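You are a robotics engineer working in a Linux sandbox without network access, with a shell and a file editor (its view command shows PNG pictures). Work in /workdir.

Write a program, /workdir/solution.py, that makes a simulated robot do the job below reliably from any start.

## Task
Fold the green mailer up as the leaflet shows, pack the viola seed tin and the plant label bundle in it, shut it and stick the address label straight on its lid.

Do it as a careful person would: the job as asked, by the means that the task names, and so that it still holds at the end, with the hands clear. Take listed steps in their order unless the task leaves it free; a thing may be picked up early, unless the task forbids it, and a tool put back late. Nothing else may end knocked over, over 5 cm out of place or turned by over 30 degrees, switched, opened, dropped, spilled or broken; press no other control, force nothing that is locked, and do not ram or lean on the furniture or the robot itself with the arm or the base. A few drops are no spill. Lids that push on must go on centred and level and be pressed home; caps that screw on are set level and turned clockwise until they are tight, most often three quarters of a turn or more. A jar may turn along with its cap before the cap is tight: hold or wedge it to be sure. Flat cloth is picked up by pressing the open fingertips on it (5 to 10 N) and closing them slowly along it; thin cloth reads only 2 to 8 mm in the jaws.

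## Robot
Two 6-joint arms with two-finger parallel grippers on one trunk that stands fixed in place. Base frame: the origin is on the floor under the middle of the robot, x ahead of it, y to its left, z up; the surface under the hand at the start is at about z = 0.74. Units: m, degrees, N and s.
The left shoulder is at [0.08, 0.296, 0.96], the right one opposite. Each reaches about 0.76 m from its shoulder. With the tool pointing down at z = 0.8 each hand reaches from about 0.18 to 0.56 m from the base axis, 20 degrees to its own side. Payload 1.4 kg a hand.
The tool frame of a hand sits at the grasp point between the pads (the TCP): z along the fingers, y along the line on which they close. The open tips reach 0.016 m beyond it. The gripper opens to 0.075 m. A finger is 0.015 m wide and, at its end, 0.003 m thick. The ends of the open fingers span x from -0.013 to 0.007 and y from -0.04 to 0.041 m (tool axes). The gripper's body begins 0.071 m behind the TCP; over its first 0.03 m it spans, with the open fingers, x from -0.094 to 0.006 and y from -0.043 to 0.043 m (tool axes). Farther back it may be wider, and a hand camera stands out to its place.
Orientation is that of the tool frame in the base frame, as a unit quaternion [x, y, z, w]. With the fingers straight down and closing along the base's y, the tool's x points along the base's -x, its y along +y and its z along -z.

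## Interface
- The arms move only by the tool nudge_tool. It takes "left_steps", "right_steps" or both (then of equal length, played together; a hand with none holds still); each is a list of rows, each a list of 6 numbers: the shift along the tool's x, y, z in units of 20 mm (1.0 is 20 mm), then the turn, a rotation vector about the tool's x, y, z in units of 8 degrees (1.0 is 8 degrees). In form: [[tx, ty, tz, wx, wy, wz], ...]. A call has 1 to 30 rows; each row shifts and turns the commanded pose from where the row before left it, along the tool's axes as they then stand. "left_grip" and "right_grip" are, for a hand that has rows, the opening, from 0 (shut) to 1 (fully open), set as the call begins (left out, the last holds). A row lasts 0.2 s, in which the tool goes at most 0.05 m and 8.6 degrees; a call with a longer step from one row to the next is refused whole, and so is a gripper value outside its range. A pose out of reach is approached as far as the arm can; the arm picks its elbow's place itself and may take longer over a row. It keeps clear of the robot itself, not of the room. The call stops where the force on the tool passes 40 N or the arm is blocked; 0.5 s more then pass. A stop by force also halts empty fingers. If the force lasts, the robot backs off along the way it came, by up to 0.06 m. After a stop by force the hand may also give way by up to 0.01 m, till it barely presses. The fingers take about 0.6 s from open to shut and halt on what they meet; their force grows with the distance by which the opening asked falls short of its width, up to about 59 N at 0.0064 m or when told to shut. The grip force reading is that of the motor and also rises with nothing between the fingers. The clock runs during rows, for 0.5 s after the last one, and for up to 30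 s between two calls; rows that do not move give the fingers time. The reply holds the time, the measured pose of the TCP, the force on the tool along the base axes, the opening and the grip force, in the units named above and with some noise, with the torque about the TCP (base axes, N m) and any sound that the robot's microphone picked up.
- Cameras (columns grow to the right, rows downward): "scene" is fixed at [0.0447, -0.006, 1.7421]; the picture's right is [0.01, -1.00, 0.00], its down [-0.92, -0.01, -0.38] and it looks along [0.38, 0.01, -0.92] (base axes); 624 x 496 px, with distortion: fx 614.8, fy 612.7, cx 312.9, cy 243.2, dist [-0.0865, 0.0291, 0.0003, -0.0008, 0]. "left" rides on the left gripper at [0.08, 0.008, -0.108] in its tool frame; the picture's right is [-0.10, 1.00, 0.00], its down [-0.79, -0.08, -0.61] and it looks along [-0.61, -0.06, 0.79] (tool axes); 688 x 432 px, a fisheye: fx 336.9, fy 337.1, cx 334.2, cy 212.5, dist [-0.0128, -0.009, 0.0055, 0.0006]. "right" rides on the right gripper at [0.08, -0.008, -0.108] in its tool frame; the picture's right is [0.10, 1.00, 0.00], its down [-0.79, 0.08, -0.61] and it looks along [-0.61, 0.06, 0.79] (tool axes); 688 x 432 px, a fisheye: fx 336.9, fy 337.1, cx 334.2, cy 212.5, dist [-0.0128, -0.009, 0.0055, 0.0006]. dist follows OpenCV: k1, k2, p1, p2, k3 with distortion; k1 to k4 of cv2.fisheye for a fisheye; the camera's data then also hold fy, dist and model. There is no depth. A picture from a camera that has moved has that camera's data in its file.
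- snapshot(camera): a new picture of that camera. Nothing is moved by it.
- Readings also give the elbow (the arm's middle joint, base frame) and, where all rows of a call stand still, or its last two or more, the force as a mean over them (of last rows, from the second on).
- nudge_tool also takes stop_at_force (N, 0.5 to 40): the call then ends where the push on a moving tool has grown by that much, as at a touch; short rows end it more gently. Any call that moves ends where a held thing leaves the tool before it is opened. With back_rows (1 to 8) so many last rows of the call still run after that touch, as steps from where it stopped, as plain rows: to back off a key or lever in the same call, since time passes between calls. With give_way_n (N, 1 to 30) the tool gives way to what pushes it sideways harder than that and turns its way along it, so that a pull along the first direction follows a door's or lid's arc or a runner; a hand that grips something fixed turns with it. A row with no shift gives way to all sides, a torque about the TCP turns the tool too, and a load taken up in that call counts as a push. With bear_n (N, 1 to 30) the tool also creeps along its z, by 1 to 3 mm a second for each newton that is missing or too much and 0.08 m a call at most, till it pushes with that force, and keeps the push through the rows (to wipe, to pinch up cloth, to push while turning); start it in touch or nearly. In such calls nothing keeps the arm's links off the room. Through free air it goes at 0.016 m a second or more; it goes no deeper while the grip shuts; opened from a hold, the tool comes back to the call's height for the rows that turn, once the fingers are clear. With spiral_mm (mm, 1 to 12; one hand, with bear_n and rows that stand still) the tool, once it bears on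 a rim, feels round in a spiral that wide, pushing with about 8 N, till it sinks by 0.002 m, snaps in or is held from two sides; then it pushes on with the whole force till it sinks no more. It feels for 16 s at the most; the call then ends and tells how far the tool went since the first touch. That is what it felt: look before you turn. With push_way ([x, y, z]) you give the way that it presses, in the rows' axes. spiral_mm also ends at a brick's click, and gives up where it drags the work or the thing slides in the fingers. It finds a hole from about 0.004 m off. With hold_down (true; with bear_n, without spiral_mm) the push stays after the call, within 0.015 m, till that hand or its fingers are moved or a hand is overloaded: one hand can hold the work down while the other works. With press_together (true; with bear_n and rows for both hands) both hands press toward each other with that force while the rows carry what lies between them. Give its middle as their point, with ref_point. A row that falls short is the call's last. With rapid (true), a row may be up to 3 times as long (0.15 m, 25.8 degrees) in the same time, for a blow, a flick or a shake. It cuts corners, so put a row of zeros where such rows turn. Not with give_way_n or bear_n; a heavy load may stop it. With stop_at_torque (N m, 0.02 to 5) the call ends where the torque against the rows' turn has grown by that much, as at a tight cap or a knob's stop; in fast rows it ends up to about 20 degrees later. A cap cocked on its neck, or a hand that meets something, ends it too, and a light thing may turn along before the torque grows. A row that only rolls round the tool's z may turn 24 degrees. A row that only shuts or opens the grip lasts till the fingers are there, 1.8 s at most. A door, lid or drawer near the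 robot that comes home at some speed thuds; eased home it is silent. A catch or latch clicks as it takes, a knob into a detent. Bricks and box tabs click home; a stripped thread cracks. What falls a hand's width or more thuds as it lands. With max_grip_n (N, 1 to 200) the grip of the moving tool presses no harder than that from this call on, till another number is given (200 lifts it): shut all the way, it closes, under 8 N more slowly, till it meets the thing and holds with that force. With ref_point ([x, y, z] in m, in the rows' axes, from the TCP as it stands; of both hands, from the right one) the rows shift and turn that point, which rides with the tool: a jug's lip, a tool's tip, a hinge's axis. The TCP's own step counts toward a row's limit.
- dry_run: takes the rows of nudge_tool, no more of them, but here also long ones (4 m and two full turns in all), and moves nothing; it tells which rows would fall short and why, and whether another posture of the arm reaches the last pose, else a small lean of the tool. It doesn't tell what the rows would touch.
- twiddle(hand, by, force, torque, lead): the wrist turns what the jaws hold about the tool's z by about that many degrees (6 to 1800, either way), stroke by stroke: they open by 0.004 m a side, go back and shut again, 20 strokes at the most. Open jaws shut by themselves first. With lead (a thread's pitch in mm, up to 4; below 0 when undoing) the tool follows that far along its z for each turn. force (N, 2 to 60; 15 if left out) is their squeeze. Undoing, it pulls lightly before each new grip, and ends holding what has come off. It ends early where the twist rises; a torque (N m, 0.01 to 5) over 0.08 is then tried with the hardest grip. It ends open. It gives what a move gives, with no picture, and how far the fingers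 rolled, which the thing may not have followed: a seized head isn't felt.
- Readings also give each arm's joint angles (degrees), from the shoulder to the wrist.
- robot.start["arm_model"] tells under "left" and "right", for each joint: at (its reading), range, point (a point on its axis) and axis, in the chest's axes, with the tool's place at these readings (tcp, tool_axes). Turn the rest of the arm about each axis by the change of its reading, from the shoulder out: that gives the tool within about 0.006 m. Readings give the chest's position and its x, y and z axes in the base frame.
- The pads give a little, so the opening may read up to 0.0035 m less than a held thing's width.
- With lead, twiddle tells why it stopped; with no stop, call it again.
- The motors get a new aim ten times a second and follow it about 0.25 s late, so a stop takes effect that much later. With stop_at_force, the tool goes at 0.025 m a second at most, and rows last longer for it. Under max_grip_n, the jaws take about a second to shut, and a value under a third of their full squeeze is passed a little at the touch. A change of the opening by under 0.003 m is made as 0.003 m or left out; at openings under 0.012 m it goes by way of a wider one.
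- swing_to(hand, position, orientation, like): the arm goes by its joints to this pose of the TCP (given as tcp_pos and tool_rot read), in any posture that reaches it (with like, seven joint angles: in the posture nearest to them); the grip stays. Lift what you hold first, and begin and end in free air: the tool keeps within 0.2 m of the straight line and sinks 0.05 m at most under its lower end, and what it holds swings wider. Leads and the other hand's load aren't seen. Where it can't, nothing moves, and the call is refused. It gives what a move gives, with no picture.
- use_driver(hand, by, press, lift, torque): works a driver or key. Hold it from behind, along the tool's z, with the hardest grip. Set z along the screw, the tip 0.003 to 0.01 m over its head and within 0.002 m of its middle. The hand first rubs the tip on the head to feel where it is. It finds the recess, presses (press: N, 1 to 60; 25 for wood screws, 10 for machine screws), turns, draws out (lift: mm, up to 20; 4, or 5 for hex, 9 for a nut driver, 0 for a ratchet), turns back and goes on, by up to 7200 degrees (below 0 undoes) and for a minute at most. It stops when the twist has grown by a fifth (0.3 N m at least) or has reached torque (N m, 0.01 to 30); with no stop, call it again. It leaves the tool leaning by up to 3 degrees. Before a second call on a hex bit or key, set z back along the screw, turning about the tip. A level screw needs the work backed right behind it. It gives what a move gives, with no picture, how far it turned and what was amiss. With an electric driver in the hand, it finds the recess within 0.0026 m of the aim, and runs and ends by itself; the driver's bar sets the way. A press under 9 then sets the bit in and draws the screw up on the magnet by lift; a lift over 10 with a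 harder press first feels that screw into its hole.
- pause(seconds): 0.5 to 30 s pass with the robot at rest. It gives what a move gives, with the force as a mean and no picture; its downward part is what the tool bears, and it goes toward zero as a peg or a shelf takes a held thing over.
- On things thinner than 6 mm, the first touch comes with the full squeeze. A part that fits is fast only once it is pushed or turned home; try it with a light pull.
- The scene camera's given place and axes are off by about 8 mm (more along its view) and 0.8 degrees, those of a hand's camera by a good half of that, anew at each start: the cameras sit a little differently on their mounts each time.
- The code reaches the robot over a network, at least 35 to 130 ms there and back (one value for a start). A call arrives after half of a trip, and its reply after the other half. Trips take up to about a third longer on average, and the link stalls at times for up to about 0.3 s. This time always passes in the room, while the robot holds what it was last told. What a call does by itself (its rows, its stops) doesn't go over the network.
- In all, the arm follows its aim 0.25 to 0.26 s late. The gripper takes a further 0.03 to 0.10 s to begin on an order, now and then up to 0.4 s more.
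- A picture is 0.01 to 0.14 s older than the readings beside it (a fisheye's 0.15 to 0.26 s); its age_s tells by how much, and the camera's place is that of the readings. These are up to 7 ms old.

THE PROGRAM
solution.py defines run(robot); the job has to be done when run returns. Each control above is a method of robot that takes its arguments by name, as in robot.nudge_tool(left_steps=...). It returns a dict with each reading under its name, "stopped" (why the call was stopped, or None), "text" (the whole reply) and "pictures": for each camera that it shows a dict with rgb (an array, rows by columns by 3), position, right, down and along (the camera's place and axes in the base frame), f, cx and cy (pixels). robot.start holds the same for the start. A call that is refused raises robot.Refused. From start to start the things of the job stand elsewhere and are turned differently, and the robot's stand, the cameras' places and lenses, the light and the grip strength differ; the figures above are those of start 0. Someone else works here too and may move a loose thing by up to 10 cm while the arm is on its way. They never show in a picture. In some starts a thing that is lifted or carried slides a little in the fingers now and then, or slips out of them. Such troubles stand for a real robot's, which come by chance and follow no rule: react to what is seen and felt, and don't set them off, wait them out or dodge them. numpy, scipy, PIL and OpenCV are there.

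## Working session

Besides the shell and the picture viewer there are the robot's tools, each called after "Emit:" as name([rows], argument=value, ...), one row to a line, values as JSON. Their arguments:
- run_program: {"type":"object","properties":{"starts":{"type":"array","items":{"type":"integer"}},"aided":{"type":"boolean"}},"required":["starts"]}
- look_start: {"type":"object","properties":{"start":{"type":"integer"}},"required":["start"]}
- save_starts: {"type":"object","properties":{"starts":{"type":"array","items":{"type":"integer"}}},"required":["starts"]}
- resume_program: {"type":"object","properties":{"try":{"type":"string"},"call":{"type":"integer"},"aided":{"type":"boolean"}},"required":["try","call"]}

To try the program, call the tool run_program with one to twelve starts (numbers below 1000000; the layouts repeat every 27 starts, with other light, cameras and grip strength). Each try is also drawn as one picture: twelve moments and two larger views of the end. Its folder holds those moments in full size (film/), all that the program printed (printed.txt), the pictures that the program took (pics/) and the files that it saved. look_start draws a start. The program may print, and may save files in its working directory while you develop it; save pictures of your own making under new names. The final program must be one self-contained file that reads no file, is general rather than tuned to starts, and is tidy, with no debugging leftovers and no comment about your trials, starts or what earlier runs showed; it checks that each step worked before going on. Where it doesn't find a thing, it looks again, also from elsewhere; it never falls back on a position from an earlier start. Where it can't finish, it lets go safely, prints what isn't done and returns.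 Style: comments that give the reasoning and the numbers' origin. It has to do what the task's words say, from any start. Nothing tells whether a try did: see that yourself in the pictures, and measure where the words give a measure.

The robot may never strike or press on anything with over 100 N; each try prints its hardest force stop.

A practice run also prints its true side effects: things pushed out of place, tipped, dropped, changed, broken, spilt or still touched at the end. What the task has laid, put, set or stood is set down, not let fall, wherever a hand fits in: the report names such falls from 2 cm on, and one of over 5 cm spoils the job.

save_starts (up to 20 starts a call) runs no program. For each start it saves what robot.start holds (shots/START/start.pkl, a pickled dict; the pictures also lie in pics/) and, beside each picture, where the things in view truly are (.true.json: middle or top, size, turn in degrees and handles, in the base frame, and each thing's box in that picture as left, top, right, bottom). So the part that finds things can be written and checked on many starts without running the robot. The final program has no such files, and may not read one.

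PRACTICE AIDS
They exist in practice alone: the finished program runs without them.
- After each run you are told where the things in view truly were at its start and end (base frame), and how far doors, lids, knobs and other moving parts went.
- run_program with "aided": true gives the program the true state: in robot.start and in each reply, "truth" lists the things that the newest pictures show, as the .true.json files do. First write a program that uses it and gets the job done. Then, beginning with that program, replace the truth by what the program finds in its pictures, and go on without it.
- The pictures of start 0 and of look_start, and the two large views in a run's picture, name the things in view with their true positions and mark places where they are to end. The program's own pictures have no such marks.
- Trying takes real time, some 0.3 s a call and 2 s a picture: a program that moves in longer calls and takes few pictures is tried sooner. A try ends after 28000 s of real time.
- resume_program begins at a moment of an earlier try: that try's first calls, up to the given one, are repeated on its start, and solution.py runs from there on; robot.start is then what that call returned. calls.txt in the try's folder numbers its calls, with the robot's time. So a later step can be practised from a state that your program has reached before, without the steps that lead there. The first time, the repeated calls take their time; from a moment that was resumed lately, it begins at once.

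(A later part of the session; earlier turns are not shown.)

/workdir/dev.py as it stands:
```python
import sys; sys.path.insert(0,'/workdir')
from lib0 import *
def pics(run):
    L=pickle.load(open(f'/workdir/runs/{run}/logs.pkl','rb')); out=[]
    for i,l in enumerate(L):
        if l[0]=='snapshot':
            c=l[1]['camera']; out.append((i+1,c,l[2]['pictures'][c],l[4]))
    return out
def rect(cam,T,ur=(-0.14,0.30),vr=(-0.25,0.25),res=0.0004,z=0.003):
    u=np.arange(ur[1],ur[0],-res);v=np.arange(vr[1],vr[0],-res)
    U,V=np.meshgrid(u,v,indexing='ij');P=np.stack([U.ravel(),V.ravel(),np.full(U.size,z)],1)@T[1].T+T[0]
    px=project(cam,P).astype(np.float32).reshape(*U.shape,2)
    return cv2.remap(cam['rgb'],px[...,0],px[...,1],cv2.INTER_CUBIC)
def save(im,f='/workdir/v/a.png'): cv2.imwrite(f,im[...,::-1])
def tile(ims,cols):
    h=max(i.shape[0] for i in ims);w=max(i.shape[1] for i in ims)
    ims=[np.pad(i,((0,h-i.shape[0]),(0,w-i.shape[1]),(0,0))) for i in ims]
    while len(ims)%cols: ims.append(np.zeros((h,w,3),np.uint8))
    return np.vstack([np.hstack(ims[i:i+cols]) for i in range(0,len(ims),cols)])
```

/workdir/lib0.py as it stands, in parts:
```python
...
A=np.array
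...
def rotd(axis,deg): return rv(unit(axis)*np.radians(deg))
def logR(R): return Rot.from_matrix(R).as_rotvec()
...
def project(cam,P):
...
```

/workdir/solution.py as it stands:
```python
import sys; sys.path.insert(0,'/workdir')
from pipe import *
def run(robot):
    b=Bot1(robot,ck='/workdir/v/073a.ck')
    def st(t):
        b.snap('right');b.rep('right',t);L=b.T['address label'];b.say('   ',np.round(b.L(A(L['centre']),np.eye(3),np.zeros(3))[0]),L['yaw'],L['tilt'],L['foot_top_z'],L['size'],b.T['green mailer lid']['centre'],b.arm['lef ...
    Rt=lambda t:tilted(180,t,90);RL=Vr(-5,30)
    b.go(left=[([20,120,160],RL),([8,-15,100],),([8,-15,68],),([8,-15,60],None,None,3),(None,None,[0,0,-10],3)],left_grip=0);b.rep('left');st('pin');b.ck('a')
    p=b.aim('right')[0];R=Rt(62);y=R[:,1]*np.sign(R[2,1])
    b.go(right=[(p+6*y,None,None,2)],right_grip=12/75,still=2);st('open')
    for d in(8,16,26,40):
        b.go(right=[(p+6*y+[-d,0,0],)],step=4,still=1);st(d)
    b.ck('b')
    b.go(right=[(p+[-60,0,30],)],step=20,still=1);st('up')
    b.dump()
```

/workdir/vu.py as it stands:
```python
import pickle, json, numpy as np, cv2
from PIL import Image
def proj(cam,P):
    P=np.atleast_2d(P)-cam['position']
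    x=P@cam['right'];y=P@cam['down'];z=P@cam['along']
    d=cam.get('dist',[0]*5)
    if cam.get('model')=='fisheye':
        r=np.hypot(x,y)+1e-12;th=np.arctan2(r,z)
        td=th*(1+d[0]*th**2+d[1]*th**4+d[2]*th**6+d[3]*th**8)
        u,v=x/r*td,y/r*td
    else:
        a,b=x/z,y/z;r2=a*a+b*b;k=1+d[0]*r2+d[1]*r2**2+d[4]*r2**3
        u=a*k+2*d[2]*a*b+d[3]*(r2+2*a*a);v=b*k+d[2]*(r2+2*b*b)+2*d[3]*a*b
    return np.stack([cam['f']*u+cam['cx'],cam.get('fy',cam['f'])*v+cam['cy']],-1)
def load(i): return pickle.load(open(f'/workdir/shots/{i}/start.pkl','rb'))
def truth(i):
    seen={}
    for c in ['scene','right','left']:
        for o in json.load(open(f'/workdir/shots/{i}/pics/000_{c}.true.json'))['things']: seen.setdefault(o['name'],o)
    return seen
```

View /workdir/v/a.png

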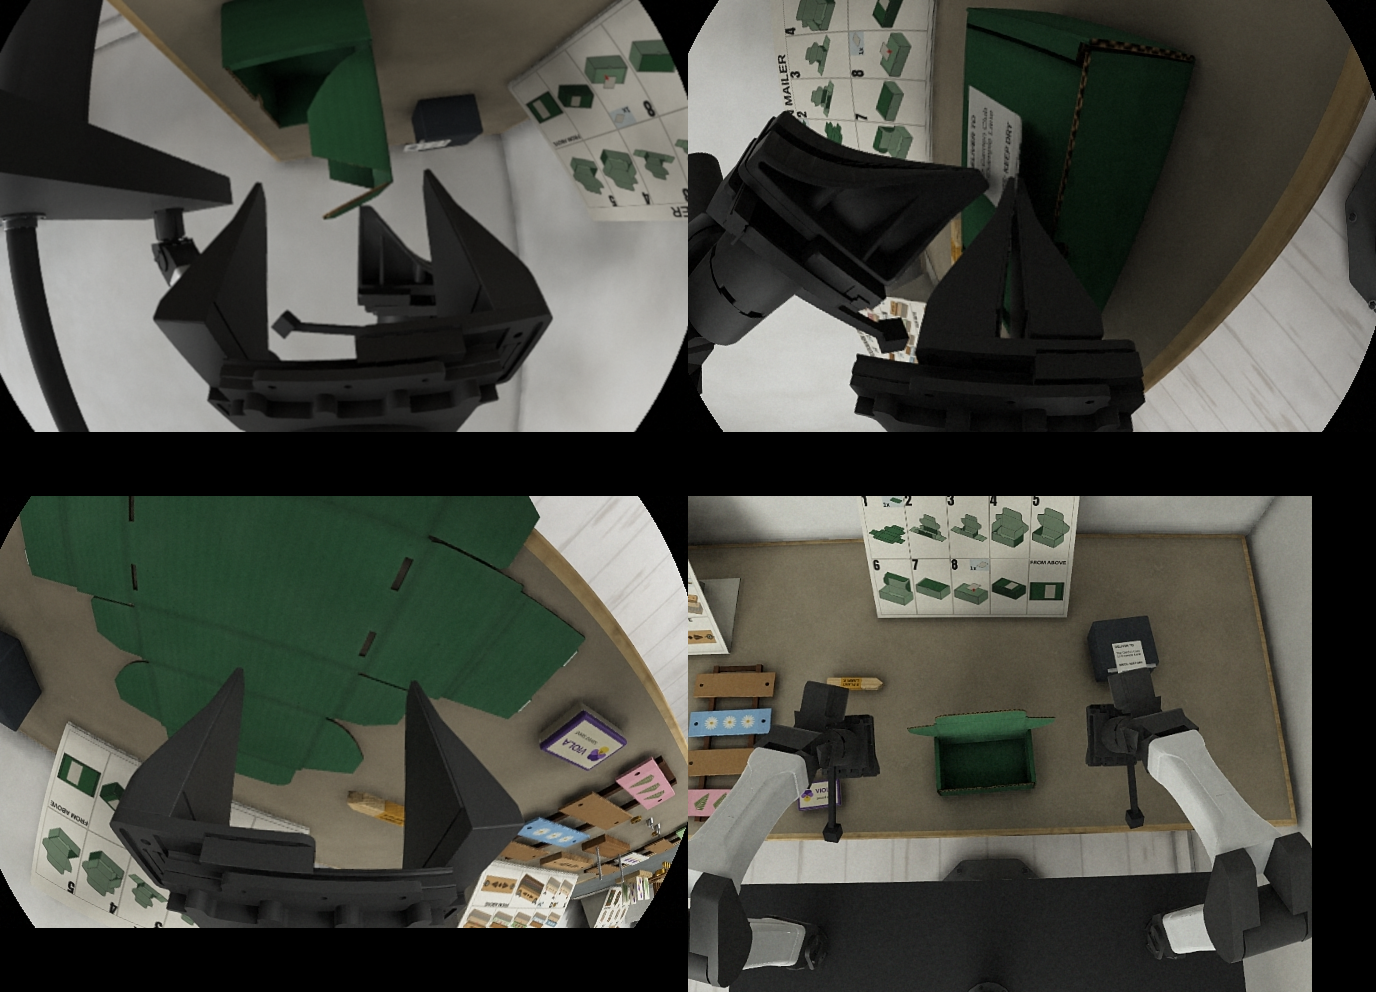

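```bash
cd /workdir; for n in 039 040 050 051 052 060 061 063 064; do echo "## $n"; cat runs/${n}_start18/solution.py 2>/dev/null | tail -n +3 || ls runs/${n}_start18; done; ls runs/061_start18; python - <<'E'
import vu,numpy as np
for i in (0,5):
    s=vu.load(i)
    for h in('left','right'): print(s['arm_model'][h] if i==0 or h=='left' else '')
    print(s['chest position'],s['chest axes'])
print(np.array([vu.load(i)['chest position'] for i in range(27)]).std(0))
print(set(vu.truth(i)['address label']['centre'][2] for i in range(27) if 'address label' in vu.truth(i)))
E
```

```text
## 039
def run(robot):
    b=Bot1(robot,ck='/workdir/v/e38.ck');b.an={'bw':88};look(b)
    b.go(left=[([0,190,90],ori(-20,(20,0)))],right=[([0,-190,90],ori(20,(20,0)))])
    drag(b,395,0,0);b.ck('g')
    b.go(left=[([-40,160,70],)])
    hold(b,'right',[26,-20,3],ori(0,(26,0)),14,1,via=[([0,-100,50],ori(0,(26,0)))]);look(b)
    if not strut_ear(b): return
    b.ck('i');front_wall(b);b.ck('j');b.dump()
## 040
def run(robot):
    b=Bot1(robot,ck='/workdir/v/039i.ck')
    front_wall(b);b.ck('j')
    b.go(left=[([-70,190,90],)]);b.go(left=[(None,ori(0,(0,-22)))])
    lift(b,'right');hold(b,'right',[10,-55,3],ori(0,(26,10)));look(b)
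    ears(b,'left');b.ck('k')
    b.dump()
## 050
def swap(b,h):
    "h becomes the holder"
    o=OTH[h];lift(b,o);mgo(b,o,[([-10,70,95],),([-30,190,100],ori(0,(10,-22)))])
    p,R=mir(h,[([10,33,3],ori(0,(26,-6)))])[0];hold(b,h,p,R,12,0.55,via=mir(h,[([-30,150,100],ori(0,(26,-6))),([-20,33,90],)]));look(b)
def run(robot):
    b=Bot1(robot,ck='/workdir/v/040j.ck')
    b.go(left=[([-70,190,90],)]);b.go(left=[(None,ori(0,(0,-22)))])
    lift(b,'right');hold(b,'right',[10,-55,3],ori(0,(26,10)));look(b)
    ears(b,'left');b.ck('j');swap(b,'left');ears(b,'right');b.ck('k');h='right'
    seat_front(b,h);look(b);seat_back(b,h);mgo(b,h,[([-10,230,150],)]);b.ck('l')
    if not strut_side(b,h): return
    raise_side(b,h);b.ck('m')
    if b.an['row']<30: return
    arc(b,h);b.ck('n');fork(b,h);b.ck('p')
    b.dump()
## 051
def run(robot):
    b=Bot1(robot,ck='/workdir/v/050k.ck');h='right'
    lift(b,'left');hold(b,'left',[8,33,3],ori(0,(34,-6)),12,0.55)
    seat_front(b,h);look(b);seat_back(b,h);mgo(b,h,[([-10,230,150],)]);b.ck('l')
    if not strut_side(b,h): return
    raise_side(b,h);b.ck('m')
    if b.an['row']<30: return
    arc(b,h);b.ck('n');fork(b,h);b.ck('p');look(b)
    b.dump()
## 052
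def run(robot):
    b=Bot1(robot,ck='/workdir/v/051l.ck');h='right'
    if not strut_side(b,h): return
    raise_side(b,h);b.ck('m')
    if b.an['row']<30: return
    arc(b,h);b.ck('n');fork(b,h);b.ck('p');look(b)
    b.dump()
## 060
def run(robot):
    b=Bot1(robot,ck='/workdir/v/052n.ck');h='right'
    lift(b,'left');b.go(left=[([-25,40,90],),([-25,130,90],)]);hold(b,'left',[0,130,3],ori(0,(32,-12)),12,0.55)
    fork(b,h);b.ck('p');look(b)
    b.dump()
## 061
def run(robot):
    b=Bot1(robot,ck='/workdir/v/052n.ck');h='right'
    lift(b,'left');b.go(left=[([-25,40,90],),([-25,130,90],)]);hold(b,'left',[0,130,3],ori(0,(32,-12)),12,0.55)
    fork(b,h);h='left';lift(b,h,60);look(b);b.ck('p')
    if not strut_side(b,h): return
    raise_side(b,h)
    arc(b,h);b.ck('q');fork(b,h)
    for h in OTH:
        mgo(b,h,[(None,None,0,3)],grip=0.4,still=1);mgo(b,h,[([-10,90,90],),([-20,200,130],ori(0,(15,-10)))],max_grip_n=200)
    look(b);b.ck('r')
    b.dump()
## 063
def run(robot):
    b=Bot1(robot,ck='/workdir/v/061r.ck')
    hold_front(b,'right');look(b);tuck(b,'left');b.ck('s')
    wing(b,'left');b.ck('t')
    unhold_front(b,'right');hold_front(b,'left');look(b);wing(b,'right');b.ck('u')
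    b.dump()
## 064
def run(robot):
    b=Bot1(robot,ck='/workdir/v/063u.ck')
    unhold_front(b,'left');b.ck('u');shut(b,'right');b.ck('w')
    b.dump()
calls.txt
film
film.png
log.txt
logs.pkl
pics
printed.txt
solution.py
{'at': [10.11, 17.0, 0.0, 90.33, 72.35, 90.08, 9.97], 'range': [[-148.0, 173.0], [-88.0, 118.0], [0.0, 0.0], [2.0, 175.0], [-88.0, 88.0], [2.0, 178.0], [-118.0, 118.0]], 'point': [[0.06, 0.3, -0.0409], [0.0797, 0.2965, 0.0], [0.0797, 0.2965, 0.0], [0.1557, 0.2829, 0.2525], [0.4035, 0.2387, 0.2368], [0.4428, 0.2318, 0.163], [0.4041, 0.2387, 0.1275]], 'axis': [[0.0, 0.0, -1.0], [0.1755, 0.9845, 0.0], [0.0, 0.0, 0.0], [0.1755, 0.9845, 0.0], [0.1755, 0.9845, 0.0], [0.9845, -0.1755, 0.0055], [-0.0057, -0.0004, 1.0]], 'slides': [False, False, False, False, False, False, False], 'tcp': [0.3609, 0.2389, -0.0038], 'tool_axes': [[-1.0, 0.0025, -0.0057], [0.0025, 1.0, 0.0004], [0.0057, 0.0004, -1.0]]}
{'at': [47.22, 23.06, 0.0, 81.92, 74.05, 90.34, 47.02], 'range': [[-148.0, 173.0], [-88.0, 118.0], [0.0, 0.0], [2.0, 175.0], [-88.0, 88.0], [2.0, 178.0], [-118.0, 118.0]], 'point': [[0.06, -0.3, -0.0409], [0.0736, -0.2853, 0.0], [0.0736, -0.2853, 0.0], [0.1438, -0.2094, 0.2429], [0.3151, -0.0243, 0.2375], [0.3428, 0.0056, 0.1642], [0.3165, -0.0231, 0.1283]], 'axis': [[0.0, 0.0, 1.0], [-0.734, 0.6792, 0.0], [0.0, 0.0, 0.0], [-0.734, 0.6792, 0.0], [-0.734, 0.6792, 0.0], [-0.6791, -0.7339, -0.017], [0.0159, 0.0084, -0.9998]], 'slides': [False, False, False, False, False, False, False], 'tcp': [0.2746, -0.0222, -0.0034], 'tool_axes': [[-0.9999, -0.0034, -0.016], [-0.0035, 1.0, 0.0083], [0.0159, 0.0084, -0.9998]]}
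[0.0001, -0.0002, 0.9602] [[1.0, -0.0004, 0.0], [0.0004, 1.0, 0.0], [0.0, 0.0, 1.0]]
{'at': [10.92, 6.52, 0.0, 90.45, 83.06, 90.52, 10.76], 'range': [[-148.0, 173.0], [-88.0, 118.0], [0.0, 0.0], [2.0, 175.0], [-88.0, 88.0], [2.0, 178.0], [-118.0, 118.0]], 'point': [[0.06, 0.3, -0.0409], [0.0796, 0.2962, 0.0], [0.0796, 0.2962, 0.0], [0.109, 0.2905, 0.2623], [0.355, 0.243, 0.2921], [0.3937, 0.2356, 0.2181], [0.355, 0.2434, 0.1828]], 'axis': [[0.0, 0.0, -1.0], [0.1895, 0.9819, 0.0], [0.0, 0.0, 0.0], [0.1895, 0.9819, 0.0], [0.1895, 0.9819, 0.0], [0.9819, -0.1895, -0.0004], [-0.0014, -0.009, 1.0]], 'slides': [False, False, False, False, False, False, False], 'tcp': [0.3112, 0.2447, 0.0518], 'tool_axes': [[-1.0, 0.0029, -0.0013], [0.0028, 1.0, 0.009], [0.0014, 0.009, -1.0]]}

[0.0, -0.0002, 0.9601] [[1.0, -0.0004, 0.0], [0.0004, 1.0, 0.0], [0.0, 0.0, 1.0]]
[0.00010632 0.00011653 0.00010785]
{0.815}
```

```bash
cd /workdir; cat > m3.py <<'E'
from dev import *
import vu
np.set_printoptions(suppress=True,linewidth=200,precision=2)
def samp(cam,P):
    px=project(cam,P);z=(P-cam['position'])@cam['along'];H,W=cam['rgb'].shape[:2]
    ok=(px[:,0]>0)&(px[:,0]<W-1)&(px[:,1]>0)&(px[:,1]<H-1)&(z>0)
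    im=cv2.GaussianBlur(cam['rgb'].astype(np.float32),(0,0),1)
    return im[px[ok,1].astype(int),px[ok,0].astype(int)]
X,Y=np.meshgrid(np.arange(.3,.62,.005),np.arange(-.4,.4,.005));P=np.c_[X.ravel(),Y.ravel(),np.full(X.size,.74)]
for i in list(range(0,27,2)):
    s=vu.load(i);out=[]
    for c in('scene','left'):
        cam=s['pictures'][c];C=samp(cam,P);g=(C[:,1]-.64*C[:,0]-.36*C[:,2])/(C[:,1]+8)
        card=np.median(C[g>.25],0);o=C[(g<.15)];v=o.mean(1)
        t=np.median(o[(v>1.15*card[1])&(v<2.1*card[1])],0)
        f=np.median(cam['rgb'][385:400,300:380].reshape(-1,3),0) if c=='left' else np.median(o[v<.8*card[1]],0)
        out.append(f"{c[0]} tab {t.round()} card/tab {card/t} dark/tab {f/t}")
    print(i,*out)
# exposure steady?
for n,c,k,r in pics('005_start18')[:36:4]: print(np.median(k['rgb'][385:400,300:380].reshape(-1,3),0),k['rgb'].mean().round(),end=' ')
E
python m3.py
```

```text
0 s tab [145. 138. 119.] card/tab [0.38 0.69 0.57] dark/tab [0.3  0.33 0.39] l tab [122. 110.  92.] card/tab [0.39 0.72 0.59] dark/tab [0.34 0.36 0.42]
2 s tab [111.  99.  83.] card/tab [0.39 0.71 0.59] dark/tab [0.34 0.38 0.44] l tab [84. 77. 66.] card/tab [0.38 0.71 0.59] dark/tab [0.56 0.6  0.72]
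4 s tab [114.  97.  79.] card/tab [0.39 0.73 0.6 ] dark/tab [0.35 0.37 0.43] l tab [86. 74. 59.] card/tab [0.36 0.69 0.56] dark/tab [0.56 0.62 0.72]
6 s tab [126. 113.  94.] card/tab [0.4  0.72 0.61] dark/tab [0.29 0.31 0.36] l tab [94. 91. 79.] card/tab [0.4  0.75 0.63] dark/tab [0.35 0.39 0.46]
8 s tab [128. 121. 101.] card/tab [0.39 0.7  0.58] dark/tab [0.33 0.36 0.43] l tab [101.  90.  72.] card/tab [0.39 0.73 0.59] dark/tab [0.38 0.41 0.49]
10 s tab [106.  96.  76.] card/tab [0.39 0.72 0.6 ] dark/tab [0.33 0.36 0.42] l tab [83. 75. 62.] card/tab [0.41 0.78 0.64] dark/tab [0.33 0.35 0.42]
12 s tab [117.  98.  75.] card/tab [0.41 0.75 0.61] dark/tab [0.35 0.37 0.43] l tab [114.  94.  71.] card/tab [0.43 0.8  0.66] dark/tab [0.53 0.57 0.67]
14 s tab [113. 103.  86.] card/tab [0.42 0.77 0.65] dark/tab [0.33 0.35 0.41] l tab [112. 103.  86.] card/tab [0.41 0.76 0.64] dark/tab [0.42 0.45 0.54]
16 s tab [150. 136. 113.] card/tab [0.39 0.69 0.56] dark/tab [0.31 0.34 0.4 ] l tab [121. 108.  85.] card/tab [0.41 0.75 0.62] dark/tab [0.29 0.31 0.37]
18 s tab [90. 84. 67.] card/tab [0.4  0.76 0.63] dark/tab [0.35 0.38 0.43] l tab [87. 80. 67.] card/tab [0.4  0.75 0.62] dark/tab [0.31 0.35 0.4 ]
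20 s tab [124. 115.  96.] card/tab [0.4  0.72 0.6 ] dark/tab [0.32 0.35 0.4 ] l tab [108.  99.  83.] card/tab [0.39 0.73 0.61] dark/tab [0.36 0.39 0.47]
22 s tab [79. 82. 73.] card/tab [0.4  0.75 0.62] dark/tab [0.3  0.33 0.38] l tab [94. 86. 74.] card/tab [0.4  0.73 0.6 ] dark/tab [0.33 0.35 0.41]
24 s tab [112. 101.  82.] card/tab [0.39 0.72 0.59] dark/tab [0.32 0.36 0.41] l tab [106.  95.  79.] card/tab [0.41 0.75 0.63] dark/tab [0.33 0.36 0.42]
26 s tab [127. 120. 103.] card/tab [0.38 0.7  0.58] dark/tab [0.35 0.38 0.46] l tab [104.  96.  84.] card/tab [0.4  0.75 0.62] dark/tab [0.55 0.59 0.7 ]
[104. 105. 102.] 73.0 [49.  49.5 48. ] 82.0 [33. 33. 31.] 73.0 [33. 33. 32.] 74.0 [82. 83. 81.] 76.0 [40. 41. 39.] 97.0 [32. 32. 30.] 79.0 [31. 31. 30.] 86.0 [62. 63. 61.] 82.0 
```

```bash
cd /workdir
cat > m4.py <<'E'
from dev import *
from scipy.optimize import least_squares
L=pickle.load(open('runs/005_start18/logs.pkl','rb'))+pickle.load(open('runs/063_start18/logs.pkl','rb'))
def fk(q,x,sg):
    az,a1,j4,j5,b,c=-sg*q[0],q[1],q[3],q[4],sg*(q[5]-90),-sg*q[6]
    Z=rotd([0,0,1],az);R1=Z@rotd([0,1,0],a1);R2=R1@rotd([0,1,0],j4-x[0]);R3=R2@rotd([0,1,0],j5+x[0]);R=R3@rotd([1,0,0],-b)@rotd([0,0,1],c)
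    return A([60,300*sg,960])+Z@[x[1],0,0]+x[2]*R1[:,2]+x[3]*R2[:,2]+R3@[x[7],0,x[4]]+R@[x[5],0,x[6]],R
D=[(l[2][h+'_joint angles'],A(l[2][h+'_tcp_pos'])*1000,Rot.from_quat(l[2][h+'_tool_rot']).as_matrix(),sg) for l in L if 'left_tcp_pos' in l[2] for h,sg in(('left',1),('right',-1))]
def res(x): return np.ravel([np.r_[fk(q,x,sg)[0]-p,np.degrees(logR(fk(q,x,sg)[1]@R.T))] for q,p,R,sg in D])
o=least_squares(res,[13.76,20,264,252.2,73.8,44,166.8,0]);print(o.x.round(2),o.fun.reshape(-1,6).std(0).round(2))
print(L[2][2]['text'])
E
python m4.py; grep -h -o "stopped[^\n]\{0,200\}" runs/*/log.txt | sed -E 's/[0-9]+/N/g' | sort | uniq -c | sort -rn | head; grep -h "  !" runs/*/log.txt | sed -E 's/[0-9]+/N/g' | sort | uniq -c | sort -rn | head -20; nproc
```

```text
[1.3760e+01 1.9860e+01 2.6402e+02 2.5241e+02 7.3910e+01 4.4020e+01
 1.6635e+02 1.0000e-02] [0.24 0.21 0.23 0.06 0.07 0.06]
clock: 3.8
left_tcp_pos: [0.3023, 0.402, 0.9494]
left_tool_rot: [-0.003, 1.0, 0.005, -0.001]
left_force: [0.4, 0.9, 1.8]
left_wrist_torque: [0.02, -0.01, 0.05]
left_finger_gap: 0.0751
left_grip_force: 0.1
left_joint angles: [-19.3, 7.3, 0.0, 103.8, 68.9, 90.6, -19.1]
left_elbow: [0.11, 0.318, 1.2219]
right_tcp_pos: [0.4159, -0.0127, 0.7836]
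right_tool_rot: [0.126, 0.962, 0.176, -0.169]
right_force: [2.5, 1.1, -1.6]
right_wrist_torque: [-0.05, 0.0, -0.02]
right_finger_gap: 0.0751
right_grip_force: 0.0
right_joint angles: [26.0, 65.7, 0.0, 56.9, 62.9, 62.3, 39.5]
right_elbow: [0.2939, -0.186, 1.0688]
right joints allow a turn about the tool's z of: [80.0, -160.0]
chest position: [-0.0001, -0.0, 0.96]
chest axes: [[1.0, 0.0, 0.0], [0.0, 1.0, 0.0], [0.0, 0.0, 1.0]]
     27 stopped i
      9   ! N right hand out of reach, approached as far as the arm can: row N (row N: the arm would meet the other arm; short by N.N m and N.N degrees)
      6   ! N stopped in row N (left hand): the held thing left the tool; the commanded pose is now the measured one
      5   ! N stops so far: N, the hardest at N N
      5   ! N stopped in row N (right hand): the held thing left the tool; the commanded pose is now the measured one
      5   ! N stopped in row N (right hand): the force on the tool passed its limit at N N (the readings are from after the stop); the commanded pose is now the measured one
      5   ! N stopped in row N (left hand): the force on the tool passed its limit at N N (the readings are from after the stop); the commanded pose is now the measured one
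      5   ! N left hand out of reach, approached as far as the arm can: row N (row N: the arm would meet the robot's body; short by N.N m and N.N degrees)
      4   ! N heard: click, click
      3   ! N the right forearm leant on something, up to N N
      2   ! N the left forearm leant on something, up to N N
      2   ! N stopped in row N (right hand): the arm was blocked (hand on something outside); the commanded pose is now the measured one
      1   ! N stopped in row N (left hand): the force on the tool passed its limit at N N (the readings are from after the stop) (forearm on the other arm); the commanded pose is now the measured one
      1   ! N stopped in row N (left hand): the arm was blocked (arm near the robot's body); the commanded pose is now the measured one
      1   ! N left hand out of reach, approached as far as the arm can: row N (row N: the arm can't take that pose from this posture; short by N.N m and N.N degrees)
      1   ! N left hand out of reach, approached as far as the arm can: row N (row N: joint N at its end (N is at the shoulder); short by N.N m and N.N degrees)
2
```

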